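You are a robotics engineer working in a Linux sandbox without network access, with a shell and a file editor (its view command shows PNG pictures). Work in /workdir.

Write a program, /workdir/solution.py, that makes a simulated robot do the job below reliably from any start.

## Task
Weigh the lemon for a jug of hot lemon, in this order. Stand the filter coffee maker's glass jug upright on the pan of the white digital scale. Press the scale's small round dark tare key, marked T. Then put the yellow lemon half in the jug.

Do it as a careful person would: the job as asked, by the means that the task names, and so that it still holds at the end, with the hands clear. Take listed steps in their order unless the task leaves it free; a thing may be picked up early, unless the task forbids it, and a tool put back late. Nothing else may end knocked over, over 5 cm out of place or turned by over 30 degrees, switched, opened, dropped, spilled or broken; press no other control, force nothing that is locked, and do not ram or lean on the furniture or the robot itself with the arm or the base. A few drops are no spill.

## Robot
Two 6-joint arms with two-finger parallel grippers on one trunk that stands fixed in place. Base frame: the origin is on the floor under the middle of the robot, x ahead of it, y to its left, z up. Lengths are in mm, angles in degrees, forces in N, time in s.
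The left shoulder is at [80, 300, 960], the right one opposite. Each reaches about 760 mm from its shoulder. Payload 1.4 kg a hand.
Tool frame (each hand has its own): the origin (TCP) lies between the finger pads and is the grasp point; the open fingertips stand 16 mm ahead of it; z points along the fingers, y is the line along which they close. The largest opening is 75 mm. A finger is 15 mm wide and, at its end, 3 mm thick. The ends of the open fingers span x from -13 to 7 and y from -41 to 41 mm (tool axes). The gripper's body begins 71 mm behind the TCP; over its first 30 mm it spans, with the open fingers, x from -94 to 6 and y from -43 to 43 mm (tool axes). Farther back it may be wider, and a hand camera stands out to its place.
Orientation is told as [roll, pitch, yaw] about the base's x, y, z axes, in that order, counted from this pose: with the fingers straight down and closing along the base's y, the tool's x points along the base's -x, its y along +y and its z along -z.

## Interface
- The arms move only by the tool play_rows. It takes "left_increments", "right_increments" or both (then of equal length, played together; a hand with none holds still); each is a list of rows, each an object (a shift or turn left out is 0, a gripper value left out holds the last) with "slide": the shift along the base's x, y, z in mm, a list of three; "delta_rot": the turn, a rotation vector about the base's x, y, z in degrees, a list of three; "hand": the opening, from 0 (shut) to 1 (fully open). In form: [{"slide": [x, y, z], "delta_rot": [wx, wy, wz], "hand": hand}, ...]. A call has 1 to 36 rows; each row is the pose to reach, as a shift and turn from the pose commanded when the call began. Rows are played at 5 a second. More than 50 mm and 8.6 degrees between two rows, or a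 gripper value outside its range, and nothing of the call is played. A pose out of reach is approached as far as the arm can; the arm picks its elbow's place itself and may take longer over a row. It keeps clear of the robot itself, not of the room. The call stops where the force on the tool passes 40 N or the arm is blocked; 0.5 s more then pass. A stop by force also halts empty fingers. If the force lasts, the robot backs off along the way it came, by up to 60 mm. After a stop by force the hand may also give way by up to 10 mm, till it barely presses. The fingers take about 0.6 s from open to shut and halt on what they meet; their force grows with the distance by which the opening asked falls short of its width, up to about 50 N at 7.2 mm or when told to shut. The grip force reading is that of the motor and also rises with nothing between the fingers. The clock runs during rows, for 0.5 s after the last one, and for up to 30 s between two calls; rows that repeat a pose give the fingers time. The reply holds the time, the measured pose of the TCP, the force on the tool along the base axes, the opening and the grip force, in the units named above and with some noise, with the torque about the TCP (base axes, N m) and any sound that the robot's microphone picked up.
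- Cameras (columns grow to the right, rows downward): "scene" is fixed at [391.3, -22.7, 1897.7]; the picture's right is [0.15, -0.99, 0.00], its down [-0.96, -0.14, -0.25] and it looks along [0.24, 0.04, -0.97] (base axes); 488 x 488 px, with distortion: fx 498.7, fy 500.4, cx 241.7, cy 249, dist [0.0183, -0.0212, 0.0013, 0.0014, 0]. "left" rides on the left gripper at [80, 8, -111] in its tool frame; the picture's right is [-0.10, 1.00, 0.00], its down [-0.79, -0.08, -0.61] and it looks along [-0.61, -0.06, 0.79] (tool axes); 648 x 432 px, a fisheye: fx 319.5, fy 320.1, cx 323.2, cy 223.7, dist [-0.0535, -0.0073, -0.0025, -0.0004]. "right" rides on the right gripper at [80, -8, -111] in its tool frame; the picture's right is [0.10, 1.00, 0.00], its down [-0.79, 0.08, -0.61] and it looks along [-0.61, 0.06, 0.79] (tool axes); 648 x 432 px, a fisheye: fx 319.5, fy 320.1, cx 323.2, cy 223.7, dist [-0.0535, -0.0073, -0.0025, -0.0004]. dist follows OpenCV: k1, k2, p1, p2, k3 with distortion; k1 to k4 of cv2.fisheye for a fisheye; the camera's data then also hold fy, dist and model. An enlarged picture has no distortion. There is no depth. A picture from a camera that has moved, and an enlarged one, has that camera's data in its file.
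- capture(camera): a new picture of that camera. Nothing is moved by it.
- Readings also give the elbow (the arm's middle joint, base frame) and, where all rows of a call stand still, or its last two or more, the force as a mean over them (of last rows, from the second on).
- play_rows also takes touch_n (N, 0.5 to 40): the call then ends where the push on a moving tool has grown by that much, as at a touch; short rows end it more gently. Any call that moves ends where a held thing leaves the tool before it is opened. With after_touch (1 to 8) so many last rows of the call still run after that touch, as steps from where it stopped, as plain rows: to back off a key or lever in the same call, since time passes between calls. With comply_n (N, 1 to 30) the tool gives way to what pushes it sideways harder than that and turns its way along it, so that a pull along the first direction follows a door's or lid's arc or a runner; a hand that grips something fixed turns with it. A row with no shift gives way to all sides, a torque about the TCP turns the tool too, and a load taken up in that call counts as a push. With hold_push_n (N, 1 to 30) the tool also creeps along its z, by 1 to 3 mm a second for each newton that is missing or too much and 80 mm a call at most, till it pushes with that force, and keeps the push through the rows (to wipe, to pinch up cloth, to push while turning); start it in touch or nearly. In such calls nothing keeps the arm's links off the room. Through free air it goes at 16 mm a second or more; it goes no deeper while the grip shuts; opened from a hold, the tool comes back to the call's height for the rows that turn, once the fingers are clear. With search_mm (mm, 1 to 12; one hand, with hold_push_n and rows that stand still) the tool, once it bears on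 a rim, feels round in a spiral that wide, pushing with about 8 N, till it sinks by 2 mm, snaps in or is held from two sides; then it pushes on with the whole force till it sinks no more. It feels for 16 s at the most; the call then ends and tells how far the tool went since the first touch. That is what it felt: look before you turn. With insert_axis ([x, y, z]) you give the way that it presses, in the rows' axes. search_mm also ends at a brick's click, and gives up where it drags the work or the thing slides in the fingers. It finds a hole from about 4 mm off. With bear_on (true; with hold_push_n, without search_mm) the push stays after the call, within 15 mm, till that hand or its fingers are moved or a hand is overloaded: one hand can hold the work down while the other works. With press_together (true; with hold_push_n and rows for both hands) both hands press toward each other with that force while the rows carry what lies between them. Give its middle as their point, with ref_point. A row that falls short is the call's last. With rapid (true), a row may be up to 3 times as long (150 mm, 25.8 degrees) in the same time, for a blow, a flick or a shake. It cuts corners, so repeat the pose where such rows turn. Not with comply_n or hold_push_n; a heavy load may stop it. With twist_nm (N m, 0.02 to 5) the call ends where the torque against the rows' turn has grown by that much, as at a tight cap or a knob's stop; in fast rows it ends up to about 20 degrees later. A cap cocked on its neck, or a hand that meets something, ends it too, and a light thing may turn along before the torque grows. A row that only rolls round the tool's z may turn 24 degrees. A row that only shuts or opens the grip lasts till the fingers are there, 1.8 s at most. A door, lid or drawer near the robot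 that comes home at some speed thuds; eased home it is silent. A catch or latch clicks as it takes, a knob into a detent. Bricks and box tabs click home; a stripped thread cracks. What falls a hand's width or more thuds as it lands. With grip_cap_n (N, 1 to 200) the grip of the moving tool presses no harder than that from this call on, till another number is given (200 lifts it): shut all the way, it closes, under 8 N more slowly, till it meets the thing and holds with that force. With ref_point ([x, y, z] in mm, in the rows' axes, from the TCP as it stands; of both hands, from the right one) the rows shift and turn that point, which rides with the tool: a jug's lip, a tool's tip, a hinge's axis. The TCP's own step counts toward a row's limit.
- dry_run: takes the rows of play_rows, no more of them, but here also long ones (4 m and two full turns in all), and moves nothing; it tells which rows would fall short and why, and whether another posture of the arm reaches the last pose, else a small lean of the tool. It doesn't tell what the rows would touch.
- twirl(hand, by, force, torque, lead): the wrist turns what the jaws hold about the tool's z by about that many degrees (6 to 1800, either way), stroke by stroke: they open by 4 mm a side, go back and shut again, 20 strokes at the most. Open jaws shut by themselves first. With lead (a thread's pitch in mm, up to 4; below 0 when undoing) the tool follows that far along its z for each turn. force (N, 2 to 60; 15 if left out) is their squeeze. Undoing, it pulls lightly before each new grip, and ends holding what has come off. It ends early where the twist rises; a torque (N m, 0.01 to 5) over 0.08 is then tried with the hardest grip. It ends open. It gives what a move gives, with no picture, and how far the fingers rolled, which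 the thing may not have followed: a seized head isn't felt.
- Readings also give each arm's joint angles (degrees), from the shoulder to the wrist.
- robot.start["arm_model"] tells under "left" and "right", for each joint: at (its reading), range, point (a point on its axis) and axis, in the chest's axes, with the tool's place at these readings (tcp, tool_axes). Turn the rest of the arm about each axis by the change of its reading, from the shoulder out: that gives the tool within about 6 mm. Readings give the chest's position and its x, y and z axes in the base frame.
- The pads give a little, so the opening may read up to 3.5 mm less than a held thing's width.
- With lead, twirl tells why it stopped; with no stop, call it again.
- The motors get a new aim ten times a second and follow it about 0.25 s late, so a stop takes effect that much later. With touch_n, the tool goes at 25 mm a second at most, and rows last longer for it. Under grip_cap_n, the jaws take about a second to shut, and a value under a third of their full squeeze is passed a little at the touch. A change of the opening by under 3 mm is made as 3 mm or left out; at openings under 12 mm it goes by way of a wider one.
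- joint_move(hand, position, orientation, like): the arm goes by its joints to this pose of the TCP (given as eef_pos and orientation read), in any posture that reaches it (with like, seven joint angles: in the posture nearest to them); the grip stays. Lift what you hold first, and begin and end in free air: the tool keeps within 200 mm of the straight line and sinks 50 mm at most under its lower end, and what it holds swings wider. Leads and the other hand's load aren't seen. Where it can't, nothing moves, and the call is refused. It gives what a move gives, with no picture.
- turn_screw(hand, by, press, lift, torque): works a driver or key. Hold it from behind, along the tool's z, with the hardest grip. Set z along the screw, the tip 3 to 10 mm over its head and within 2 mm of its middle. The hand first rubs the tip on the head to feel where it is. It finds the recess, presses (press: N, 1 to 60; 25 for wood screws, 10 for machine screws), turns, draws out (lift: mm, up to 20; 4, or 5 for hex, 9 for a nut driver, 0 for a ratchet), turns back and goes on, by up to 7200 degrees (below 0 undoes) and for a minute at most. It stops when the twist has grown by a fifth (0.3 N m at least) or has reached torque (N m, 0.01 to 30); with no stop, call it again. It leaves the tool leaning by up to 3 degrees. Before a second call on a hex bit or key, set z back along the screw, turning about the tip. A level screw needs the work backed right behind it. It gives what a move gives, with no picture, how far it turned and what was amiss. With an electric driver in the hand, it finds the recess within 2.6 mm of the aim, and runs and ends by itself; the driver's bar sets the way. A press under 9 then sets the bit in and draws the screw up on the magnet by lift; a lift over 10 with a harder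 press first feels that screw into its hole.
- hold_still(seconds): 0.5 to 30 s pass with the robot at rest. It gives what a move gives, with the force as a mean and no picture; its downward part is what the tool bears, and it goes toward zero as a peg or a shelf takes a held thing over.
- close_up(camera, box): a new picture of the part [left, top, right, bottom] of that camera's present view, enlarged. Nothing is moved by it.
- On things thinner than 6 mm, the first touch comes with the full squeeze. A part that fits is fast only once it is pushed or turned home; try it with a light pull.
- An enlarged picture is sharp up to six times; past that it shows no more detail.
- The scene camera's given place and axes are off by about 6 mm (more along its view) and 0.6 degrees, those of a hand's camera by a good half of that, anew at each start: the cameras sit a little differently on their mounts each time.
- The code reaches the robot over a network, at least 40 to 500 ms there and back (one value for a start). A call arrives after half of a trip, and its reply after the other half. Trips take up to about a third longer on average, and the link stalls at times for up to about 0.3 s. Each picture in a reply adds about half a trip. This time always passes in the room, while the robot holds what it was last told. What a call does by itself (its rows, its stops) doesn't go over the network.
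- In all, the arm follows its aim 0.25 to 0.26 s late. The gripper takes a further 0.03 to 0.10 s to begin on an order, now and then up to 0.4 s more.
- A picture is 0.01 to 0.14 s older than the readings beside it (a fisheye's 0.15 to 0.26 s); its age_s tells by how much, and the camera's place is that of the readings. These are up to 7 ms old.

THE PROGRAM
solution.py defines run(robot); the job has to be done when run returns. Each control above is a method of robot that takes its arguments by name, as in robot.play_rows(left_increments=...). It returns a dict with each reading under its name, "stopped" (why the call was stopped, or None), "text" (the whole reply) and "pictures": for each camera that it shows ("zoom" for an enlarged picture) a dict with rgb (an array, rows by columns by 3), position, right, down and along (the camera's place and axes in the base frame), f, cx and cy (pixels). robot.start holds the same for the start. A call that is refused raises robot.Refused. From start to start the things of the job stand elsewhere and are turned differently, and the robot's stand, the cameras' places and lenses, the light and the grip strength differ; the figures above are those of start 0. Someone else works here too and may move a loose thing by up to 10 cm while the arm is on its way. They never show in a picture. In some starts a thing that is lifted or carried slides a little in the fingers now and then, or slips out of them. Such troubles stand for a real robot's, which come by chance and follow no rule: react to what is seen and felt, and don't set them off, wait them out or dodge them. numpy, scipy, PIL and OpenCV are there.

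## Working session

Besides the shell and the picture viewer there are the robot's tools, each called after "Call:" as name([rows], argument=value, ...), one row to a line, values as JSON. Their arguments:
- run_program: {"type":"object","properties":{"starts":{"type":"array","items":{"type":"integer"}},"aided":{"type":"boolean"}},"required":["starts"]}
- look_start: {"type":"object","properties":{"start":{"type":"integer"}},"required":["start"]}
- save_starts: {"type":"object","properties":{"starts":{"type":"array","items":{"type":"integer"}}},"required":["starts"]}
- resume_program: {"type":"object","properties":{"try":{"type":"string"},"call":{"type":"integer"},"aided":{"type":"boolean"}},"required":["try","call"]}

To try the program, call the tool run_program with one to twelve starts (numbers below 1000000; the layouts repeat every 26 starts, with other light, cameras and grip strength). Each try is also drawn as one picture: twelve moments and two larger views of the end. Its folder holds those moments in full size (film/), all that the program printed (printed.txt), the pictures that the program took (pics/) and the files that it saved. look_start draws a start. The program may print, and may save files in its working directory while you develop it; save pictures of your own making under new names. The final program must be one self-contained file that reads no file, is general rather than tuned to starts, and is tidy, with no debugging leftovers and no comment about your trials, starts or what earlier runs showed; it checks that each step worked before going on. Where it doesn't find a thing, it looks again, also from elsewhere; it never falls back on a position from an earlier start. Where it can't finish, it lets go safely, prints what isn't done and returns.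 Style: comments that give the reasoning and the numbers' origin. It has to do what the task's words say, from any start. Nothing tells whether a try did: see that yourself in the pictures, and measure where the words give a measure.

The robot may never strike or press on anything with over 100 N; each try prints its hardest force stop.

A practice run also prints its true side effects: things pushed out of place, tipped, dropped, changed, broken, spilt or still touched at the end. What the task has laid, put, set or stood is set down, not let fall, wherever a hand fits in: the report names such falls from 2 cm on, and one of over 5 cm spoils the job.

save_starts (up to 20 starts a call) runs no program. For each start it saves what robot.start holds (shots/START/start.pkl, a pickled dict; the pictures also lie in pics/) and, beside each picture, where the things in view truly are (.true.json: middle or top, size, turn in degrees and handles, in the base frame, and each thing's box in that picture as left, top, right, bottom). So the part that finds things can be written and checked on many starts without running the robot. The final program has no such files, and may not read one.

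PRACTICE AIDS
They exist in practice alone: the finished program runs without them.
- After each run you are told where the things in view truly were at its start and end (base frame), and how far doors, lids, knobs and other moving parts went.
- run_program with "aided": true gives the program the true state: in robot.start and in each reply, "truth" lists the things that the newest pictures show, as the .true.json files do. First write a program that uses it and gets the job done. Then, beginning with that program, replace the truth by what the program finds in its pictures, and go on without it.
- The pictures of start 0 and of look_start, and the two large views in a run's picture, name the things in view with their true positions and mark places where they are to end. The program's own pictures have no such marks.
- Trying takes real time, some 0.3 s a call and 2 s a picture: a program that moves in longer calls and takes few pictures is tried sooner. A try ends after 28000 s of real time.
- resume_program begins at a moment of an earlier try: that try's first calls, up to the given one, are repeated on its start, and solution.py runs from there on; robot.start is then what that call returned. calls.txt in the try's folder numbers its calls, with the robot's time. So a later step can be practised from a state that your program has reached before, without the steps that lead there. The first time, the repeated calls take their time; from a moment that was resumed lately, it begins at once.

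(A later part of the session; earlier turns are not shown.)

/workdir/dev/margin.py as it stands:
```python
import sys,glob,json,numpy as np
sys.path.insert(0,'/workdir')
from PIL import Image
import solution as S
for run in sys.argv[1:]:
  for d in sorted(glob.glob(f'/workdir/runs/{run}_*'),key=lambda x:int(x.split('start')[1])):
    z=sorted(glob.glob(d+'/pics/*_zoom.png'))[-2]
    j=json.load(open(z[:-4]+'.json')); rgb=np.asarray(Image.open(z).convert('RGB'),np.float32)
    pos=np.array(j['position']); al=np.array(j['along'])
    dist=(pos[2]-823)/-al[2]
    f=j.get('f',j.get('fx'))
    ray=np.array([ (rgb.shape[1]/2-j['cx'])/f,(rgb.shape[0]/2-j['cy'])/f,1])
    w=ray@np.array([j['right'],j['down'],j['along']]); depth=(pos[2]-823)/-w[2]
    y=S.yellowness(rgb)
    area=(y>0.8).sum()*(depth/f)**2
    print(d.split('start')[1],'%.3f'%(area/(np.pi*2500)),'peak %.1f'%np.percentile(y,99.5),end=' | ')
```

Call:
run_program(starts=[232,233,5217,7043,9901,13377,24680,31415,47111,60606,77003,98765])

```text
start 232: the program ran to its end; ended at 275 s after 161 calls; force stops 0; side effects: none; picture: runs/034_start232/film.png
truly, at the start (base frame, mm): coffee jug middle [740.0, 251.0, 892.0], turned -168.0 degrees; kitchen scale pan top [635.0, -100.0, 808.0], turned -90.0 degrees; kitchen scale tare button middle [531.0, -155.0, 809.0], slid to -0.0 (shut 0.0, open 2.0); lemon half middle [551.0, -233.0, 803.0], turned 108.0 degrees; kitchen scale middle [617.0, -100.0, 799.0], turned -90.0 degrees; corner cupboard second drawer middle [643.0, -250.0, 678.0], slid to 0.0 (shut 0.0, open 266.0); coffee maker switch middle [714.0, 336.0, 814.0], turned to 0.0 degrees (shut 0.0, open 50.0); corner cupboard first drawer middle [643.0, 150.0, 678.0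], slid to 0.0 (shut 0.0, open 266.0); coffee filter cone middle [764.0, 256.0, 1023.0], turned -148.0 degrees; filter coffee maker middle [789.0, 216.0, 944.0], turned -148.0 degrees
truly, at the end (base frame, mm): coffee jug middle [618.0, -88.0, 872.0], turned 145.0 degrees; kitchen scale pan top [635.0, -100.0, 808.0], turned -90.0 degrees; kitchen scale tare button middle [531.0, -155.0, 809.0], slid to -0.0 (shut 0.0, open 2.0); lemon half middle [635.0, -104.0, 825.0], turned -161.0 degrees; coffee filter cone middle [764.0, 256.0, 1023.0], turned -148.0 degrees; coffee maker switch middle [714.0, 336.0, 814.0], turned to 0.0 degrees (shut 0.0, open 50.0); kitchen scale middle [617.0, -100.0, 799.0], turned -90.0 degrees; corner cupboard first drawer middle [643.0, 150.0, 678.0], slid to 0.0 (shut 0.0, open 266.0); filter coffee maker middle [789.0, 216.0, 944.0], turned -148.0 degrees; corner cupboard second drawer middle [643.0, -250.0, 678.0], slid to 0.0 (shut 0.0, open 266.0); mug middle [783.0, 247.0, 1228.0], turned -170.0 degrees; mug middle [783.0, 132.0, 1228.0], turned -170.0 degrees
truly, parts that move: kitchen scale tare button slides from 0 (shut) to 2 (open) mm: -0 at the start, -0 to 2 on the way, -0 at the end; corner cupboard second drawer slides from 0 (shut) to 266 (open) mm: 0 at the start, 0 to 0 on the way, 0 at the end; coffee maker switch turns from 0 (shut) to 50 (open) degrees: 0 at the start, 0 to 0 on the way, 0 at the end; corner cupboard first drawer slides from 0 (shut) to 266 (open) mm: 0 at the start, 0 to 0 on the way, 0 at the end
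Setback in putting the lemon in the jug: stopped in row 6 (right hand): the held thing left the tool; the commanded pose is now the measured one
Setback in putting the lemon in the jug: stopped in row 9 (right hand): the held thing left the tool; the commanded pose is now the measured one
Setback in putting the lemon in the jug: stopped in row 11 (right hand): the held thing left the tool; the commanded pose is now the measured one
Done: the jug stands on the tared scale, with the lemon in it.

start 233: the program ran to its end; ended at 227 s after 127 calls; force stops 0; side effects: none; picture: runs/034_start233/film.png
truly, at the start (base frame, mm): coffee jug middle [790.0, 201.0, 892.0], turned -168.0 degrees; kitchen scale pan top [728.0, -241.0, 808.0], turned -90.0 degrees; kitchen scale tare button middle [624.0, -296.0, 809.0], slid to -0.0 (shut 0.0, open 2.0); lemon half middle [700.0, -385.0, 803.0], turned -12.0 degrees; kitchen scale middle [710.0, -241.0, 799.0], turned -90.0 degrees; corner cupboard second drawer middle [693.0, -300.0, 678.0], slid to 0.0 (shut 0.0, open 266.0); coffee maker switch middle [764.0, 286.0, 814.0], turned to 0.0 degrees (shut 0.0, open 50.0); corner cupboard first drawer middle [693.0, 100.0, 678.0], slid to 0.0 (shut 0.0, open 266.0); coffee filter cone middle [814.0, 206.0, 1023.0], turned -148.0 degrees
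truly, at the end (base frame, mm): coffee jug middle [711.0, -227.0, 872.0], turned 149.0 degrees; kitchen scale pan top [728.0, -241.0, 808.0], turned -90.0 degrees; kitchen scale tare button middle [624.0, -296.0, 809.0], slid to -0.0 (shut 0.0, open 2.0); lemon half middle [728.0, -238.0, 825.0], turned 12.0 degrees; coffee maker switch middle [764.0, 286.0, 814.0], turned to 0.0 degrees (shut 0.0, open 50.0); coffee filter cone middle [814.0, 206.0, 1023.0], turned -148.0 degrees; kitchen scale middle [710.0, -241.0, 799.0], turned -90.0 degrees; corner cupboard first drawer middle [693.0, 100.0, 678.0], slid to 0.0 (shut 0.0, open 266.0); filter coffee maker middle [839.0, 166.0, 944.0], turned -148.0 degrees; corner cupboard second drawer middle [693.0, -300.0, 678.0], slid to 0.0 (shut 0.0, open 266.0)
truly, parts that move: kitchen scale tare button slides from 0 (shut) to 2 (open) mm: -0 at the start, -0 to 2 on the way, -0 at the end; corner cupboard second drawer slides from 0 (shut) to 266 (open) mm: 0 at the start, 0 to 0 on the way, 0 at the end; coffee maker switch turns from 0 (shut) to 50 (open) degrees: 0 at the start, 0 to 0 on the way, 0 at the end; corner cupboard first drawer slides from 0 (shut) to 266 (open) mm: 0 at the start, 0 to 0 on the way, 0 at the end
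Done: the jug stands on the tared scale, with the lemon in it.

start 5217: the program ran to its end; ended at 222 s after 128 calls; force stops 0; side effects: none; picture: runs/034_start5217/film.png
truly, at the start (base frame, mm): coffee jug middle [740.0, 201.0, 892.0], turned -168.0 degrees; kitchen scale pan top [678.0, -235.0, 808.0], turned -90.0 degrees; kitchen scale tare button middle [574.0, -290.0, 809.0], slid to -0.0 (shut 0.0, open 2.0); lemon half middle [661.0, -430.0, 803.0], turned -59.0 degrees; kitchen scale middle [660.0, -235.0, 799.0], turned -90.0 degrees; corner cupboard second drawer middle [643.0, -300.0, 678.0], slid to 0.0 (shut 0.0, open 266.0); coffee maker switch middle [714.0, 286.0, 814.0], turned to 0.0 degrees (shut 0.0, open 50.0); corner cupboard first drawer middle [643.0, 100.0, 678.0], slid to 0.0 (shut 0.0, open 266.0); coffee filter cone middle [764.0, 206.0, 1023.0], turned -148.0 degrees; filter coffee maker middle [789.0, 166.0, 944.0], turned -148.0 degrees
truly, at the end (base frame, mm): coffee jug middle [659.0, -218.0, 872.0], turned 153.0 degrees; kitchen scale pan top [678.0, -235.0, 808.0], turned -90.0 degrees; kitchen scale tare button middle [574.0, -290.0, 809.0], slid to -0.0 (shut 0.0, open 2.0); lemon half middle [676.0, -229.0, 825.0], turned -31.0 degrees; coffee maker switch middle [714.0, 286.0, 814.0], turned to 0.0 degrees (shut 0.0, open 50.0); kitchen scale middle [660.0, -235.0, 799.0], turned -90.0 degrees; coffee filter cone middle [764.0, 206.0, 1023.0], turned -148.0 degrees; corner cupboard second drawer middle [643.0, -300.0, 678.0], slid to 0.0 (shut 0.0, open 266.0); filter coffee maker middle [789.0, 166.0, 944.0], turned -148.0 degrees; corner cupboard first drawer middle [643.0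, 100.0, 678.0], slid to 0.0 (shut 0.0, open 266.0); mug middle [783.0, 197.0, 1228.0], turned -170.0 degrees
truly, parts that move: kitchen scale tare button slides from 0 (shut) to 2 (open) mm: -0 at the start, -0 to 2 on the way, -0 at the end; corner cupboard second drawer slides from 0 (shut) to 266 (open) mm: 0 at the start, 0 to 0 on the way, 0 at the end; coffee maker switch turns from 0 (shut) to 50 (open) degrees: 0 at the start, 0 to 0 on the way, 0 at the end; corner cupboard first drawer slides from 0 (shut) to 266 (open) mm: 0 at the start, 0 to 0 on the way, 0 at the end
Done: the jug stands on the tared scale, with the lemon in it.

start 7043: the program ran to its end; ended at 160 s after 105 calls; force stops 0; side effects: none; picture: runs/034_start7043/film.png
truly, at the start (base frame, mm): coffee jug middle [690.0, 251.0, 892.0], turned -168.0 degrees; kitchen scale pan top [628.0, -51.0, 808.0], turned -90.0 degrees; kitchen scale tare button middle [524.0, -106.0, 809.0], slid to -0.0 (shut 0.0, open 2.0); lemon half middle [703.0, -306.0, 803.0], turned 114.0 degrees; coffee maker switch middle [664.0, 336.0, 814.0], turned to 0.0 degrees (shut 0.0, open 50.0); corner cupboard second drawer middle [593.0, -250.0, 678.0], slid to 0.0 (shut 0.0, open 266.0); corner cupboard first drawer middle [593.0, 150.0, 678.0], slid to 0.0 (shut 0.0, open 266.0); kitchen scale middle [610.0, -51.0, 799.0], turned -90.0 degrees; coffee filter cone middle [714.0, 256.0, 1023.0], turned -148.0 degrees; filter coffee maker middle [739.0, 216.0, 944.0], turned -148.0 degrees
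truly, at the end (base frame, mm): coffee jug middle [606.0, -38.0, 872.0], turned 150.0 degrees; kitchen scale pan top [628.0, -51.0, 808.0], turned -90.0 degrees; kitchen scale tare button middle [524.0, -106.0, 809.0], slid to -0.0 (shut 0.0, open 2.0); lemon half middle [624.0, -54.0, 825.0], turned 146.0 degrees; coffee filter cone middle [714.0, 256.0, 1023.0], turned -148.0 degrees; coffee maker switch middle [664.0, 336.0, 814.0], turned to 0.0 degrees (shut 0.0, open 50.0); filter coffee maker middle [739.0, 216.0, 944.0], turned -148.0 degrees; corner cupboard first drawer middle [593.0, 150.0, 678.0], slid to 0.0 (shut 0.0, open 266.0); corner cupboard second drawer middle [593.0, -250.0, 678.0], slid to 0.0 (shut 0.0, open 266.0); kitchen scale middle [610.0, -51.0, 799.0], turned -90.0 degrees; mug middle [733.0, 247.0, 1228.0], turned -170.0 degrees; mug middle [733.0, 132.0, 1228.0], turned -170.0 degrees; mug middle [733.0, 17.0, 1228.0], turned -170.0 degrees
truly, parts that move: kitchen scale tare button slides from 0 (shut) to 2 (open) mm: -0 at the start, -0 to 2 on the way, -0 at the end; coffee maker switch turns from 0 (shut) to 50 (open) degrees: 0 at the start, 0 to 0 on the way, 0 at the end; corner cupboard second drawer slides from 0 (shut) to 266 (open) mm: 0 at the start, 0 to 0 on the way, 0 at the end; corner cupboard first drawer slides from 0 (shut) to 266 (open) mm: 0 at the start, 0 to 0 on the way, 0 at the end
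Setback in putting the lemon in the jug: the lemon has been moved
Done: the jug stands on the tared scale, with the lemon in it.

start 9901: the program ran to its end; ended at 183 s after 96 calls; force stops 0; side effects: none; picture: runs/034_start9901/film.png
truly, at the start (base frame, mm): coffee jug middle [740.0, 251.0, 892.0], turned -168.0 degrees; kitchen scale pan top [632.0, -100.0, 808.0], turned -90.0 degrees; kitchen scale tare button middle [528.0, -155.0, 809.0], slid to -0.0 (shut 0.0, open 2.0); lemon half middle [550.0, -253.0, 803.0], turned 137.0 degrees; kitchen scale middle [614.0, -100.0, 799.0], turned -90.0 degrees; corner cupboard second drawer middle [643.0, -250.0, 678.0], slid to 0.0 (shut 0.0, open 266.0); coffee maker switch middle [714.0, 336.0, 814.0], turned to 0.0 degrees (shut 0.0, open 50.0); corner cupboard first drawer middle [643.0, 150.0, 678.0], slid to 0.0 (shut 0.0, open 266.0); coffee filter cone middle [764.0, 256.0, 1023.0], turned -148.0 degrees; filter coffee maker middle [789.0, 216.0, 944.0], turned -148.0 degrees
truly, at the end (base frame, mm): coffee jug middle [615.0, -86.0, 872.0], turned 147.0 degrees; kitchen scale pan top [632.0, -100.0, 808.0], turned -90.0 degrees; kitchen scale tare button middle [528.0, -155.0, 809.0], slid to -0.0 (shut 0.0, open 2.0); lemon half middle [633.0, -100.0, 825.0], turned 151.0 degrees; coffee filter cone middle [764.0, 256.0, 1023.0], turned -148.0 degrees; coffee maker switch middle [714.0, 336.0, 814.0], turned to 0.0 degrees (shut 0.0, open 50.0); kitchen scale middle [614.0, -100.0, 799.0], turned -90.0 degrees; corner cupboard first drawer middle [643.0, 150.0, 678.0], slid to 0.0 (shut 0.0, open 266.0); filter coffee maker middle [789.0, 216.0, 944.0],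 turned -148.0 degrees; corner cupboard second drawer middle [643.0, -250.0, 678.0], slid to 0.0 (shut 0.0, open 266.0); mug middle [783.0, 247.0, 1228.0], turned -170.0 degrees; mug middle [783.0, 132.0, 1228.0], turned -170.0 degrees
truly, parts that move: kitchen scale tare button slides from 0 (shut) to 2 (open) mm: -0 at the start, -0 to 2 on the way, -0 at the end; corner cupboard second drawer slides from 0 (shut) to 266 (open) mm: 0 at the start, 0 to 0 on the way, 0 at the end; coffee maker switch turns from 0 (shut) to 50 (open) degrees: 0 at the start, 0 to 0 on the way, 0 at the end; corner cupboard first drawer slides from 0 (shut) to 266 (open) mm: 0 at the start, 0 to 0 on the way, 0 at the end
Done: the jug stands on the tared scale, with the lemon in it.

start 13377: the program ran to its end; ended at 351 s after 225 calls; force stops 0; side effects: none; picture: runs/034_start13377/film.png
truly, at the start (base frame, mm): coffee jug middle [740.0, 251.0, 892.0], turned -168.0 degrees; kitchen scale pan top [678.0, -129.0, 808.0], turned -90.0 degrees; kitchen scale tare button middle [574.0, -184.0, 809.0], slid to -0.0 (shut 0.0, open 2.0); lemon half middle [643.0, -416.0, 803.0], turned -110.0 degrees; kitchen scale middle [660.0, -129.0, 799.0], turned -90.0 degrees; corner cupboard second drawer middle [643.0, -250.0, 678.0], slid to 0.0 (shut 0.0, open 266.0); coffee maker switch middle [714.0, 336.0, 814.0], turned to 0.0 degrees (shut 0.0, open 50.0); corner cupboard first drawer middle [643.0, 150.0, 678.0], slid to 0.0 (shut 0.0, open 266.0); coffee filter cone middle [764.0, 256.0, 1023.0], turned -148.0 degrees; filter coffee maker middle [789.0, 216.0, 944.0], turned -148.0 degrees
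truly, at the end (base frame, mm): coffee jug middle [663.0, -118.0, 872.0], turned 144.0 degrees; kitchen scale pan top [678.0, -129.0, 808.0], turned -90.0 degrees; kitchen scale tare button middle [574.0, -184.0, 809.0], slid to -0.0 (shut 0.0, open 2.0); lemon half middle [680.0, -132.0, 825.0], turned -84.0 degrees; coffee filter cone middle [764.0, 256.0, 1023.0], turned -148.0 degrees; coffee maker switch middle [714.0, 336.0, 814.0], turned to 0.0 degrees (shut 0.0, open 50.0); kitchen scale middle [660.0, -129.0, 799.0], turned -90.0 degrees; corner cupboard first drawer middle [643.0, 150.0, 678.0], slid to 0.0 (shut 0.0, open 266.0); filter coffee maker middle [789.0, 216.0, 944.0], turned -148.0 degrees; corner cupboard second drawer middle [643.0, -250.0, 678.0], slid to 0.0 (shut 0.0, open 266.0); mug middle [783.0, 247.0, 1228.0], turned -170.0 degrees; mug middle [783.0, 132.0, 1228.0], turned -170.0 degrees
truly, parts that move: kitchen scale tare button slides from 0 (shut) to 2 (open) mm: -0 at the start, -0 to 2 on the way, -0 at the end; corner cupboard second drawer slides from 0 (shut) to 266 (open) mm: 0 at the start, 0 to 0 on the way, 0 at the end; coffee maker switch turns from 0 (shut) to 50 (open) degrees: 0 at the start, 0 to 0 on the way, 0 at the end; corner cupboard first drawer slides from 0 (shut) to 266 (open) mm: 0 at the start, 0 to 0 on the way, 0 at the end
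Setback in putting the lemon in the jug: the lemon slips in the fingers
Setback in putting the lemon in the jug: the fingers missed the lemon
Setback in putting the lemon in the jug: the fingers missed the lemon
Setback in putting the lemon in the jug: the fingers missed the lemon
Setback in putting the lemon in the jug: stopped in row 6 (right hand): the held thing left the tool; the commanded pose is now the measured one
Done: the jug stands on the tared scale, with the lemon in it.

start 24680: the program ran to its end; ended at 136 s after 94 calls; force stops 0; side effects: none; picture: runs/034_start24680/film.png
truly, at the start (base frame, mm): coffee jug middle [790.0, 251.0, 892.0], turned -168.0 degrees; kitchen scale pan top [698.0, -100.0, 808.0], turned -90.0 degrees; kitchen scale tare button middle [594.0, -155.0, 809.0], slid to -0.0 (shut 0.0, open 2.0); lemon half middle [603.0, -258.0, 803.0], turned -89.0 degrees; kitchen scale middle [680.0, -100.0, 799.0], turned -90.0 degrees; corner cupboard second drawer middle [693.0, -250.0, 678.0], slid to 0.0 (shut 0.0, open 266.0); coffee maker switch middle [764.0, 336.0, 814.0], turned to 0.0 degrees (shut 0.0, open 50.0); corner cupboard first drawer middle [693.0, 150.0, 678.0], slid to 0.0 (shut 0.0, open 266.0); coffee filter cone middle [814.0, 256.0, 1023.0], turned -148.0 degrees
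truly, at the end (base frame, mm): coffee jug middle [679.0, -87.0, 872.0], turned 147.0 degrees; kitchen scale pan top [698.0, -100.0, 808.0], turned -90.0 degrees; kitchen scale tare button middle [594.0, -155.0, 809.0], slid to -0.0 (shut 0.0, open 2.0); lemon half middle [712.0, -96.0, 825.0], turned -77.0 degrees; coffee filter cone middle [814.0, 256.0, 1023.0], turned -148.0 degrees; coffee maker switch middle [764.0, 336.0, 814.0], turned to 0.0 degrees (shut 0.0, open 50.0); kitchen scale middle [680.0, -100.0, 799.0], turned -90.0 degrees; corner cupboard first drawer middle [693.0, 150.0, 678.0], slid to 0.0 (shut 0.0, open 266.0); corner cupboard second drawer middle [693.0, -250.0, 678.0], slid to 0.0 (shut 0.0, open 266.0); filter coffee maker middle [839.0, 216.0, 944.0], turned -148.0 degrees
truly, parts that move: kitchen scale tare button slides from 0 (shut) to 2 (open) mm: -0 at the start, -0 to 2 on the way, -0 at the end; corner cupboard second drawer slides from 0 (shut) to 266 (open) mm: 0 at the start, 0 to 0 on the way, 0 at the end; coffee maker switch turns from 0 (shut) to 50 (open) degrees: 0 at the start, 0 to 0 on the way, 0 at the end; corner cupboard first drawer slides from 0 (shut) to 266 (open) mm: 0 at the start, 0 to 0 on the way, 0 at the end
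Done: the jug stands on the tared scale, with the lemon in it.

start 31415: the program ran to its end; ended at 152 s after 96 calls; force stops 0; side effects: none; picture: runs/034_start31415/film.png
truly, at the start (base frame, mm): coffee jug middle [740.0, 201.0, 892.0], turned -168.0 degrees; kitchen scale pan top [645.0, -150.0, 808.0], turned -90.0 degrees; kitchen scale tare button middle [541.0, -205.0, 809.0], slid to -0.0 (shut 0.0, open 2.0); lemon half middle [654.0, -458.0, 803.0], turned -37.0 degrees; kitchen scale middle [627.0, -150.0, 799.0], turned -90.0 degrees; corner cupboard second drawer middle [643.0, -300.0, 678.0], slid to 0.0 (shut 0.0, open 266.0); coffee maker switch middle [714.0, 286.0, 814.0], turned to 0.0 degrees (shut 0.0, open 50.0); corner cupboard first drawer middle [643.0, 100.0, 678.0], slid to 0.0 (shut 0.0, open 266.0); coffee filter cone middle [764.0, 206.0, 1023.0], turned -148.0 degrees; filter coffee maker middle [789.0, 166.0, 944.0], turned -148.0 degrees
truly, at the end (base frame, mm): coffee jug middle [629.0, -137.0, 872.0], turned 142.0 degrees; kitchen scale pan top [645.0, -150.0, 808.0], turned -90.0 degrees; kitchen scale tare button middle [541.0, -205.0, 809.0], slid to -0.0 (shut 0.0, open 2.0); lemon half middle [642.0, -153.0, 825.0], turned -7.0 degrees; coffee maker switch middle [714.0, 286.0, 814.0], turned to 0.0 degrees (shut 0.0, open 50.0); coffee filter cone middle [764.0, 206.0, 1023.0], turned -148.0 degrees; kitchen scale middle [627.0, -150.0, 799.0], turned -90.0 degrees; filter coffee maker middle [789.0, 166.0, 944.0], turned -148.0 degrees; corner cupboard second drawer middle [643.0, -300.0, 678.0], slid to 0.0 (shut 0.0, open 266.0); corner cupboard first drawer middle [643.0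, 100.0, 678.0], slid to 0.0 (shut 0.0, open 266.0); mug middle [783.0, 197.0, 1228.0], turned -170.0 degrees
truly, parts that move: kitchen scale tare button slides from 0 (shut) to 2 (open) mm: -0 at the start, -0 to 2 on the way, -0 at the end; corner cupboard second drawer slides from 0 (shut) to 266 (open) mm: 0 at the start, 0 to 0 on the way, 0 at the end; coffee maker switch turns from 0 (shut) to 50 (open) degrees: 0 at the start, 0 to 0 on the way, 0 at the end; corner cupboard first drawer slides from 0 (shut) to 266 (open) mm: 0 at the start, 0 to 0 on the way, 0 at the end
Done: the jug stands on the tared scale, with the lemon in it.

start 47111: the program ran to its end; ended at 215 s after 140 calls; force stops 0; side effects: none; picture: runs/034_start47111/film.png
truly, at the start (base frame, mm): coffee jug middle [790.0, 201.0, 892.0], turned -168.0 degrees; kitchen scale pan top [728.0, -241.0, 808.0], turned -90.0 degrees; kitchen scale tare button middle [624.0, -296.0, 809.0], slid to -0.0 (shut 0.0, open 2.0); lemon half middle [700.0, -385.0, 803.0], turned -12.0 degrees; kitchen scale middle [710.0, -241.0, 799.0], turned -90.0 degrees; corner cupboard second drawer middle [693.0, -300.0, 678.0], slid to 0.0 (shut 0.0, open 266.0); coffee maker switch middle [764.0, 286.0, 814.0], turned to 0.0 degrees (shut 0.0, open 50.0); corner cupboard first drawer middle [693.0, 100.0, 678.0], slid to 0.0 (shut 0.0, open 266.0); coffee filter cone middle [814.0, 206.0, 1023.0], turned -148.0 degrees
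truly, at the end (base frame, mm): coffee jug middle [704.0, -228.0, 872.0], turned 151.0 degrees; kitchen scale pan top [728.0, -241.0, 808.0], turned -90.0 degrees; kitchen scale tare button middle [624.0, -296.0, 809.0], slid to -0.0 (shut 0.0, open 2.0); lemon half middle [722.0, -240.0, 825.0], turned 13.0 degrees; coffee maker switch middle [764.0, 286.0, 814.0], turned to 0.0 degrees (shut 0.0, open 50.0); kitchen scale middle [710.0, -241.0, 799.0], turned -90.0 degrees; coffee filter cone middle [814.0, 206.0, 1023.0], turned -148.0 degrees; corner cupboard first drawer middle [693.0, 100.0, 678.0], slid to 0.0 (shut 0.0, open 266.0); filter coffee maker middle [839.0, 166.0, 944.0], turned -148.0 degrees; corner cupboard second drawer middle [693.0, -300.0, 678.0], slid to 0.0 (shut 0.0, open 266.0)
truly, parts that move: kitchen scale tare button slides from 0 (shut) to 2 (open) mm: -0 at the start, -0 to 2 on the way, -0 at the end; corner cupboard second drawer slides from 0 (shut) to 266 (open) mm: 0 at the start, 0 to 0 on the way, 0 at the end; coffee maker switch turns from 0 (shut) to 50 (open) degrees: 0 at the start, 0 to 0 on the way, 0 at the end; corner cupboard first drawer slides from 0 (shut) to 266 (open) mm: 0 at the start, 0 to 0 on the way, 0 at the end
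Setback in standing the jug on the scale: the jug isn't seen where it should be
Done: the jug stands on the tared scale, with the lemon in it.

start 60606: the program ran to its end; ended at 241 s after 162 calls; force stops 0; side effects: none; picture: runs/034_start60606/film.png
truly, at the start (base frame, mm): coffee jug middle [740.0, 251.0, 892.0], turned -168.0 degrees; kitchen scale pan top [678.0, -48.0, 808.0], turned -90.0 degrees; kitchen scale tare button middle [574.0, -103.0, 809.0], slid to -0.0 (shut 0.0, open 2.0); lemon half middle [717.0, -300.0, 803.0], turned 47.0 degrees; corner cupboard second drawer middle [643.0, -250.0, 678.0], slid to 0.0 (shut 0.0, open 266.0); coffee maker switch middle [714.0, 336.0, 814.0], turned to 0.0 degrees (shut 0.0, open 50.0); corner cupboard first drawer middle [643.0, 150.0, 678.0], slid to 0.0 (shut 0.0, open 266.0); kitchen scale middle [660.0, -48.0, 799.0], turned -90.0 degrees; coffee filter cone middle [764.0, 256.0, 1023.0], turned -148.0 degrees; filter coffee maker middle [789.0, 216.0, 944.0], turned -148.0 degrees
truly, at the end (base frame, mm): coffee jug middle [655.0, -39.0, 872.0], turned 153.0 degrees; kitchen scale pan top [678.0, -48.0, 808.0], turned -90.0 degrees; kitchen scale tare button middle [574.0, -103.0, 809.0], slid to -0.0 (shut 0.0, open 2.0); lemon half middle [670.0, -62.0, 825.0], turned 159.0 degrees; coffee maker switch middle [714.0, 336.0, 814.0], turned to 0.0 degrees (shut 0.0, open 50.0); coffee filter cone middle [764.0, 256.0, 1023.0], turned -148.0 degrees; corner cupboard first drawer middle [643.0, 150.0, 678.0], slid to 0.0 (shut 0.0, open 266.0); filter coffee maker middle [789.0, 216.0, 944.0], turned -148.0 degrees; corner cupboard second drawer middle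 [643.0, -250.0, 678.0], slid to 0.0 (shut 0.0, open 266.0); kitchen scale middle [660.0, -48.0, 799.0], turned -90.0 degrees; mug middle [783.0, 247.0, 1228.0], turned -170.0 degrees; mug middle [783.0, 132.0, 1228.0], turned -170.0 degrees
truly, parts that move: kitchen scale tare button slides from 0 (shut) to 2 (open) mm: -0 at the start, -0 to 2 on the way, -0 at the end; corner cupboard second drawer slides from 0 (shut) to 266 (open) mm: 0 at the start, 0 to 0 on the way, 0 at the end; coffee maker switch turns from 0 (shut) to 50 (open) degrees: 0 at the start, 0 to 0 on the way, 0 at the end; corner cupboard first drawer slides from 0 (shut) to 266 (open) mm: 0 at the start, 0 to 0 on the way, 0 at the end
Setback in putting the lemon in the jug: stopped in row 7 (right hand): the held thing left the tool; the commanded pose is now the measured one
Setback in putting the lemon in the jug: stopped in row 11 (right hand): the held thing left the tool; the commanded pose is now the measured one
Done: the jug stands on the tared scale, with the lemon in it.

start 77003: the program ran to its end; ended at 362 s after 234 calls; force stops 0; side effects: none; picture: runs/034_start77003/film.png
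truly, at the start (base frame, mm): coffee jug middle [740.0, 201.0, 892.0], turned -168.0 degrees; kitchen scale pan top [678.0, -235.0, 808.0], turned -90.0 degrees; kitchen scale tare button middle [574.0, -290.0, 809.0], slid to -0.0 (shut 0.0, open 2.0); lemon half middle [661.0, -430.0, 803.0], turned -59.0 degrees; kitchen scale middle [660.0, -235.0, 799.0], turned -90.0 degrees; corner cupboard second drawer middle [643.0, -300.0, 678.0], slid to 0.0 (shut 0.0, open 266.0); coffee maker switch middle [714.0, 286.0, 814.0], turned to 0.0 degrees (shut 0.0, open 50.0); corner cupboard first drawer middle [643.0, 100.0, 678.0], slid to 0.0 (shut 0.0, open 266.0); coffee filter cone middle [764.0, 206.0, 1023.0], turned -148.0 degrees; filter coffee maker middle [789.0, 166.0, 944.0], turned -148.0 degrees
truly, at the end (base frame, mm): coffee jug middle [654.0, -219.0, 872.0], turned 153.0 degrees; kitchen scale pan top [678.0, -235.0, 808.0], turned -90.0 degrees; kitchen scale tare button middle [574.0, -290.0, 809.0], slid to -0.0 (shut 0.0, open 2.0); lemon half middle [673.0, -232.0, 825.0], turned 2.0 degrees; coffee maker switch middle [714.0, 286.0, 814.0], turned to 0.0 degrees (shut 0.0, open 50.0); kitchen scale middle [660.0, -235.0, 799.0], turned -90.0 degrees; coffee filter cone middle [764.0, 206.0, 1023.0], turned -148.0 degrees; corner cupboard second drawer middle [643.0, -300.0, 678.0], slid to 0.0 (shut 0.0, open 266.0); filter coffee maker middle [789.0, 166.0, 944.0], turned -148.0 degrees; corner cupboard first drawer middle [643.0, 100.0, 678.0], slid to 0.0 (shut 0.0, open 266.0); mug middle [783.0, 197.0, 1228.0], turned -170.0 degrees
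truly, parts that move: kitchen scale tare button slides from 0 (shut) to 2 (open) mm: -0 at the start, -0 to 2 on the way, -0 at the end; corner cupboard second drawer slides from 0 (shut) to 266 (open) mm: 0 at the start, 0 to 0 on the way, 0 at the end; coffee maker switch turns from 0 (shut) to 50 (open) degrees: 0 at the start, 0 to 0 on the way, 0 at the end; corner cupboard first drawer slides from 0 (shut) to 266 (open) mm: 0 at the start, 0 to 0 on the way, 0 at the end
Setback in standing the jug on the scale: the jug has left the hand
Setback in putting the lemon in the jug: stopped in row 6 (right hand): the held thing left the tool; the commanded pose is now the measured one
Setback in putting the lemon in the jug: stopped in row 10 (right hand): the held thing left the tool; the commanded pose is now the measured one
Setback in putting the lemon in the jug: stopped in row 7 (right hand): the held thing left the tool; the commanded pose is now the measured one
Done: the jug stands on the tared scale, with the lemon in it.

start 98765: the program ran to its end; ended at 187 s after 128 calls; force stops 0; side effects: none; picture: runs/034_start98765/film.png
truly, at the start (base frame, mm): coffee jug middle [740.0, 201.0, 892.0], turned -168.0 degrees; kitchen scale pan top [678.0, -235.0, 808.0], turned -90.0 degrees; kitchen scale tare button middle [574.0, -290.0, 809.0], slid to -0.0 (shut 0.0, open 2.0); lemon half middle [661.0, -430.0, 803.0], turned -59.0 degrees; kitchen scale middle [660.0, -235.0, 799.0], turned -90.0 degrees; corner cupboard second drawer middle [643.0, -300.0, 678.0], slid to 0.0 (shut 0.0, open 266.0); coffee maker switch middle [714.0, 286.0, 814.0], turned to 0.0 degrees (shut 0.0, open 50.0); corner cupboard first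 drawer middle [643.0, 100.0, 678.0], slid to 0.0 (shut 0.0, open 266.0); coffee filter cone middle [764.0, 206.0, 1023.0], turned -148.0 degrees; filter coffee maker middle [789.0, 166.0, 944.0], turned -148.0 degrees
truly, at the end (base frame, mm): coffee jug middle [662.0, -218.0, 872.0], turned 153.0 degrees; kitchen scale pan top [678.0, -235.0, 808.0], turned -90.0 degrees; kitchen scale tare button middle [574.0, -290.0, 809.0], slid to -0.0 (shut 0.0, open 2.0); lemon half middle [681.0, -229.0, 825.0], turned -29.0 degrees; coffee maker switch middle [714.0, 286.0, 814.0], turned to 0.0 degrees (shut 0.0, open 50.0); kitchen scale middle [660.0, -235.0, 799.0], turned -90.0 degrees; coffee filter cone middle [764.0, 206.0, 1023.0], turned -148.0 degrees; corner cupboard second drawer middle [643.0, -300.0, 678.0], slid to 0.0 (shut 0.0, open 266.0); filter coffee maker middle [789.0, 166.0, 944.0], turned -148.0 degrees; corner cupboard first drawer middle [643.0, 100.0, 678.0], slid to 0.0 (shut 0.0, open 266.0); mug middle [783.0, 197.0, 1228.0], turned -170.0 degrees
truly, parts that move: kitchen scale tare button slides from 0 (shut) to 2 (open) mm: -0 at the start, -0 to 2 on the way, -0 at the end; corner cupboard second drawer slides from 0 (shut) to 266 (open) mm: 0 at the start, 0 to 0 on the way, 0 at the end; coffee maker switch turns from 0 (shut) to 50 (open) degrees: 0 at the start, 0 to 0 on the way, 0 at the end; corner cupboard first drawer slides from 0 (shut) to 266 (open) mm: 0 at the start, 0 to 0 on the way, 0 at the end
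Done: the jug stands on the tared scale, with the lemon in it.
```

```bash
cd /workdir && python3 dev/margin.py 034; echo; ls runs/034_start13377/pics | grep png | sed -n 55,140p | tr '\n' ' '; echo; sed -n 80,225p runs/034_start13377/calls.txt | awk '{printf "%s:%s:%s ", $1,$2,substr($4,1,4)}'
```

```text
232 0.126 peak 1.6 | 233 0.193 peak 1.5 | 5217 0.123 peak 1.5 | 7043 0.240 peak 1.5 | 9901 0.142 peak 1.4 | 13377 0.157 peak 1.6 | 24680 0.204 peak 1.6 | 31415 0.130 peak 1.4 | 47111 0.137 peak 1.6 | 60606 0.142 peak 1.4 | 77003 0.118 peak 1.6 | 98765 0.094 peak 1.4 | 
175_right.png 176_scene.png 177_scene.png 178_zoom.png 180_right.png 182_right.png 184_right.png 186_right.png 202_right.png 203_scene.png 204_scene.png 205_zoom.png 207_right.png 209_right.png 211_right.png 213_right.png 224_right.png 225_scene.png 226_scene.png 227_zoom.png 229_right.png 231_right.png 233_right.png 235_right.png 242_right.png 244_right.png 253_right.png 254_scene.png 255_zoom.png 256_scene.png 257_zoom.png 
80:116.0:play 81:122.5:play 82:124.3:play 83:126.0:play 84:127.2:play 85:128.4:play 86:129.6:play 87:131.0:play 88:132.2:play 89:133.4:play 90:134.2:play 91:136.1:play 92:138.3:play 93:142.1:play 94:142.9:join 95:143.0:capt 96:143.3:capt 97:145.9:capt 98:146.3:clos 99:147.5:play 100:147.6:capt 101:151.8:play 102:151.9:capt 103:155.6:play 104:155.7:capt 105:157.9:play 106:158.0:capt 107:159.5:play 108:160.5:play 109:167.2:play 110:169.1:play 111:170.9:play 112:172.3:play 113:173.8:play 114:175.0:play 115:176.2:play 116:177.6:play 117:178.4:play 118:180.4:play 119:182.7:play 120:186.5:play 121:187.3:join 122:187.4:capt 123:187.6:capt 124:190.3:capt 125:190.7:clos 126:191.9:play 127:192.0:capt 128:196.1:play 129:196.2:capt 130:199.8:play 131:199.9:capt 132:202.1:play 133:202.2:capt 134:203.8:play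 135:204.9:play 136:210.9:play 137:212.9:play 138:214.6:play 139:216.0:play 140:217.2:play 141:218.4:play 142:219.9:play 143:220.7:play 144:222.7:play 145:224.9:play 146:228.6:play 147:229.4:join 148:229.5:capt 149:229.7:capt 150:232.0:capt 151:232.3:clos 152:233.6:play 153:233.7:capt 154:237.4:play 155:237.5:capt 156:240.9:play 157:241.0:capt 158:243.2:play 159:243.3:capt 160:244.7:play 161:245.7:play 162:252.2:play 163:254.1:play 164:255.3:play 165:256.7:play 166:257.9:play 167:259.1:play 168:259.9:play 169:261.6:play 170:263.8:play 171:267.6:play 172:268.4:join 173:268.5:capt 174:268.8:capt 175:271.2:capt 176:271.6:clos 177:272.6:play 178:272.7:capt 179:276.8:play 180:276.9:capt 181:280.4:play 182:280.5:capt 183:282.8:play 184:282.9:capt 185:284.3:play 186:285.3:play 187:289.3:play 188:291.6:play 189:292.8:play 190:295.6:play 191:297.9:play 192:301.5:play 193:302.3:join 194:302.4:capt 195:302.6:capt 196:304.9:capt 197:305.2:clos 198:306.3:play 199:306.4:capt 200:310.3:play 201:310.4:capt 202:313.5:play 203:313.6:capt 204:315.9:play 205:316.0:capt 206:317.5:play 207:318.5:play 208:324.7:play 209:326.5:play 210:332.6:play 211:332.7:capt 212:334.8:play 213:334.9:capt 214:336.8:play 215:338.9:play 216:340.3:play 217:342.7:play 218:345.0:play 219:348.8:play 220:349.6:join 221:349.7:capt 222:349.9:capt 223:350.2:clos 224:350.4:capt 225:350.7:clos 
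```

View /workdir/runs/034_start13377/film.png

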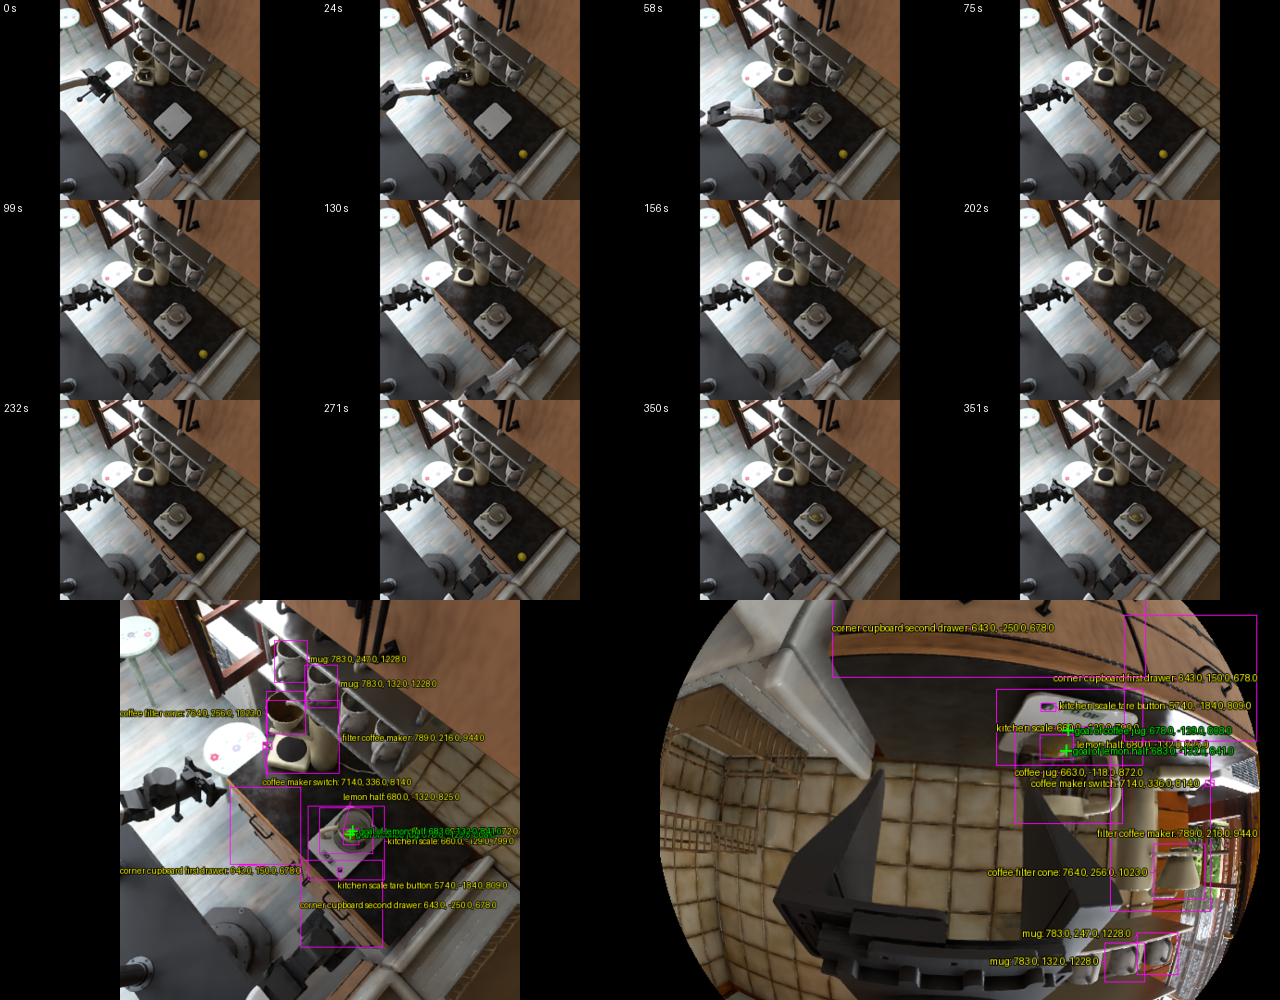

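```bash
cd /workdir && cp solution.py dev/solution_36of36.py && rm -rf dev/src_ctx8a && cp -r src dev/src_ctx8a && cat dev/build.sh dev/show.sh && sh dev/build.sh && tail -n +1279 solution.py | head -90
```

```text
cd /workdir; cat src/*.py > solution.py; [ "$1" = final ] || cat dev/hook.py >> solution.py; python -m pyflakes solution.py 2>/dev/null | head; python -c "import solution"
# show.sh rundir pattern
grep -E "${2:-.}" /workdir/runs/$1/log.txt | grep -v '^  File\|^    \|^Trace' | sed -E 's/\[ +/[/g; s/ +/ /g; s/\.0\b//g' | cut -c1-170


# ==== dev hook
import pickle, traceback, time
np.set_printoptions(precision=1, suppress=True, linewidth=200)
_L = open('log.txt', 'w'); _views = []; _moves = []; _T = {}; _ims = []
def _log(*a): print(*a, file=_L, flush=True)
_INJ = dict(armed=False, left=0, near=50, span=8, jugs=0, carrying=False, p=0, leg=1000)
class _Robot:
    def __init__(s, r): s._r = r; s.n = 0; s.pic = None
    def __getattr__(s, k):
        v = getattr(s._r, k)
        if not callable(v) or k == 'Refused': return v
        def f(**kw):
            hit = False
            if k == 'play_rows' and _INJ['jugs'] > 0 and _INJ['carrying']:
                (key, rows), = [(a, b) for a, b in kw.items() if a.endswith('increments')]
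                if 25 < np.linalg.norm(rows[-1]['slide'][:2]) < _INJ['leg'] and _INJ['rng'].random() < _INJ['p']:
                    n = int(_INJ['rng'].integers(0, max(len(rows) - 3, 1))); hit = True; _INJ['jugs'] -= 1; _INJ['carrying'] = False
                    kw = {key: [dict(r, hand=0.3) if i >= n else r for i, r in enumerate(rows[:n + 3])]}
                    _log('INJECT jug row', n, 'of', len(rows), _tr('jug'))
            if k == 'play_rows' and _INJ['armed']:
                _INJ['armed'] = False; rows = kw['right_increments']; hit = True
                far = [i for i, r in enumerate(rows) if np.linalg.norm(np.subtract(r['slide'], rows[-1]['slide'])) > _INJ['near']]
                n = int(_INJ['rng'].integers(max(far[-1] - _INJ['span'], 0), far[-1] + 1))
                kw = dict(right_increments=[dict(r, hand=0.9) if i >= n else r for i, r in enumerate(rows[:n + 3])])
                _log('INJECT row', n, 'of', len(rows))
            r = v(**kw); s.n += 1
            if hit and _INJ['p']: s._r.play_rows(**{list(kw)[0]: [dict(hand=0.0)] * 3})
            if hit: r = dict(r, stopped='injected')
            for t in r.get('truth') or []: _T[t['name']] = t
            if r.get('pictures'): s.pic = list(r['pictures'].values())[0]
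            if r['stopped']: _log('  STOP', r['stopped'][:150])
            for l in r['text'].split('\n'):
                if l.startswith('heard') or 'out of reach' in l: _log('  ', s.n, l[:200])
            return r
        return f
def _tr(name):
    t = _T.get({'jug': 'coffee jug', 'scale': 'kitchen scale', 'lemon': 'lemon half'}.get(name))
    if not t: return ''
    if name == 'jug':
        return f"true {np.array(t['centre'][:2]) + 24.5 * level(t['yaw'] + 180)[:2]} z {t['foot_top_z']} h {wrap(t['yaw'] + 180)} tilt {t['tilt']}"
    return f"true {t['centre']} {t['yaw']} tilt {t['tilt']}"
_best = View.best
def best(s, thing, poses, **k):
    poses = list(poses)
    share, pose = max((s.fit(thing, p, **k) for p in poses), key=lambda e: e[0], default=(0, None))
    _log(f'  see #{_R.n} v{len(_views)} {thing.name} {share:.2f}', *([] if pose is None else [pose.place, f'h {pose.heading:.1f} tilt {pose.tilt:.1f}']), _tr(thing.name), '' if share >= thing.enough else 'NONE')
    _views.append(dict(n=_R.n, pic=_R.pic, cam=(s.camera.place, s.camera.axes), free=np.packbits(s.free), thing=thing.name, share=share, k=k,
                       pose=pose and (pose.place, pose.axes), guess=getattr(s, 'guess', None), truth=dict(_T)))
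    return pose if share >= thing.enough else None
View.best = best
_loc = View.locate
def locate(s, thing, guess, spread, **k):
    s.guess = (guess.place, guess.axes, spread); return _loc(s, thing, guess, spread, **k)
View.locate = locate
_dig = View.digits
def digits(s, scale):
    d = _dig(s, scale); _log('  digits', _R.n, d)
    _views.append(dict(n=_R.n, pic=_R.pic, cam=(s.camera.place, s.camera.axes), free=np.packbits(s.free), thing='digits', share=d or 0, pose=(scale.place, scale.axes), truth=dict(_T)))
    return d
View.digits = digits
def _wrap_arm(name):
    f = getattr(Arm, name)
    def g(a, *p, **k):
        j0 = a.joints
        try: return f(a, *p, **k)
        finally:
            goal = p[-1] if isinstance(p[-1], Pose) else None
            _log(f'{a.side[0]} {name} #{_R.n} t{a.reading.get("clock")}', a.pose.place, f'h {heading_of(a.pose.axes[:, 2]):.0f}',
                 *([p[0]] if goal is None else ['err', a.pose.place - goal.place, turn_vector(a.pose.axes @ goal.axes.T)]), 'F', a.read('wrist_force'), 'g', a.opening, a.read('grip_force'))
            if a.command is not None: _moves.append((a.side, name, j0, a.joints, a.solve(a.command, a.joints)[0], a.trail.copy(), a.load))
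    setattr(Arm, name, g)
for _n in 'move push_down grip go_by_joints'.split(): _wrap_arm(_n)
_jos = Job.jug_on_scale
def jos(s, *a, **k):
    p = _jos(s, *a, **k); o = ''
    if 'coffee jug' in _T and 'kitchen scale' in _T:
        t, c = _T['coffee jug'], _T['kitchen scale']
        o = f"true {np.array(t['centre'][:2]) + 24.5 * level(t['yaw'] + 180)[:2] - c['centre'][:2]} low {t['foot_top_z'][0] - 808} mid {t['centre'][2] - 64 - 808} tilt {t['tilt']}"
    _log('  REL', p.place, f'tilt {p.tilt:.1f}', o); return p
Job.jug_on_scale = jos
_lij = Job.lemon_in_jug
def lij(s):
    r = _lij(s); _log('  INJUG', r, _R.n, _tr('lemon'))
    _views.append(dict(n=_R.n, pic=_R.pic, cam=(np.zeros(3), np.eye(3)), free=None, thing='injug', share=float(r), pose=None, truth=dict(_T), scale=(s.scale.place, s.scale.axes), stood=(s.stood.place, s.stood.axes))); return r
Job.lemon_in_jug = lij
_dl = Job.draw_lemon_in
def dl(s, a, l):
    _log('RAKE', l.place); p = _dl(s, a, l); _log('  to', p.place); return p
```

Call:
run_program(starts=[13377], aided=true)

```text
start 13377: the program ran to its end; ended at 257 s after 167 calls; force stops 0; side effects: none; picture: runs/035_start13377/film.png
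truly, at the start (base frame, mm): coffee jug middle [740.0, 251.0, 892.0], turned -168.0 degrees; kitchen scale pan top [678.0, -129.0, 808.0], turned -90.0 degrees; kitchen scale tare button middle [574.0, -184.0, 809.0], slid to -0.0 (shut 0.0, open 2.0); lemon half middle [643.0, -416.0, 803.0], turned -110.0 degrees; kitchen scale middle [660.0, -129.0, 799.0], turned -90.0 degrees; corner cupboard second drawer middle [643.0, -250.0, 678.0], slid to 0.0 (shut 0.0, open 266.0); coffee maker switch middle [714.0, 336.0, 814.0], turned to 0.0 degrees (shut 0.0, open 50.0); corner cupboard first drawer middle [643.0, 150.0, 678.0], slid to 0.0 (shut 0.0, open 266.0); coffee filter cone middle [764.0, 256.0, 1023.0], turned -148.0 degrees; filter coffee maker middle [789.0, 216.0, 944.0], turned -148.0 degrees
truly, at the end (base frame, mm): coffee jug middle [659.0, -114.0, 872.0], turned 144.0 degrees; kitchen scale pan top [678.0, -129.0, 808.0], turned -90.0 degrees; kitchen scale tare button middle [574.0, -184.0, 809.0], slid to -0.0 (shut 0.0, open 2.0); lemon half middle [676.0, -130.0, 825.0], turned -85.0 degrees; coffee filter cone middle [764.0, 256.0, 1023.0], turned -148.0 degrees; coffee maker switch middle [714.0, 336.0, 814.0], turned to 0.0 degrees (shut 0.0, open 50.0); kitchen scale middle [660.0, -129.0, 799.0], turned -90.0 degrees; corner cupboard first drawer middle [643.0, 150.0, 678.0], slid to 0.0 (shut 0.0, open 266.0); filter coffee maker middle [789.0, 216.0, 944.0], turned -148.0 degrees; corner cupboard second drawer middle [643.0, -250.0, 678.0], slid to 0.0 (shut 0.0, open 266.0); mug middle [783.0, 247.0, 1228.0], turned -170.0 degrees; mug middle [783.0, 132.0, 1228.0], turned -170.0 degrees
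truly, parts that move: kitchen scale tare button slides from 0 (shut) to 2 (open) mm: -0 at the start, -0 to 2 on the way, -0 at the end; corner cupboard second drawer slides from 0 (shut) to 266 (open) mm: 0 at the start, 0 to 0 on the way, 0 at the end; coffee maker switch turns from 0 (shut) to 50 (open) degrees: 0 at the start, 0 to 0 on the way, 0 at the end; corner cupboard first drawer slides from 0 (shut) to 266 (open) mm: 0 at the start, 0 to 0 on the way, 0 at the end
Setback in putting the lemon in the jug: the fingers missed the lemon
Setback in putting the lemon in the jug: stopped in row 6 (right hand): the held thing left the tool; the commanded pose is now the measured one
Setback in putting the lemon in the jug: the fingers missed the lemon
Done: the jug stands on the tared scale, with the lemon in it.
```

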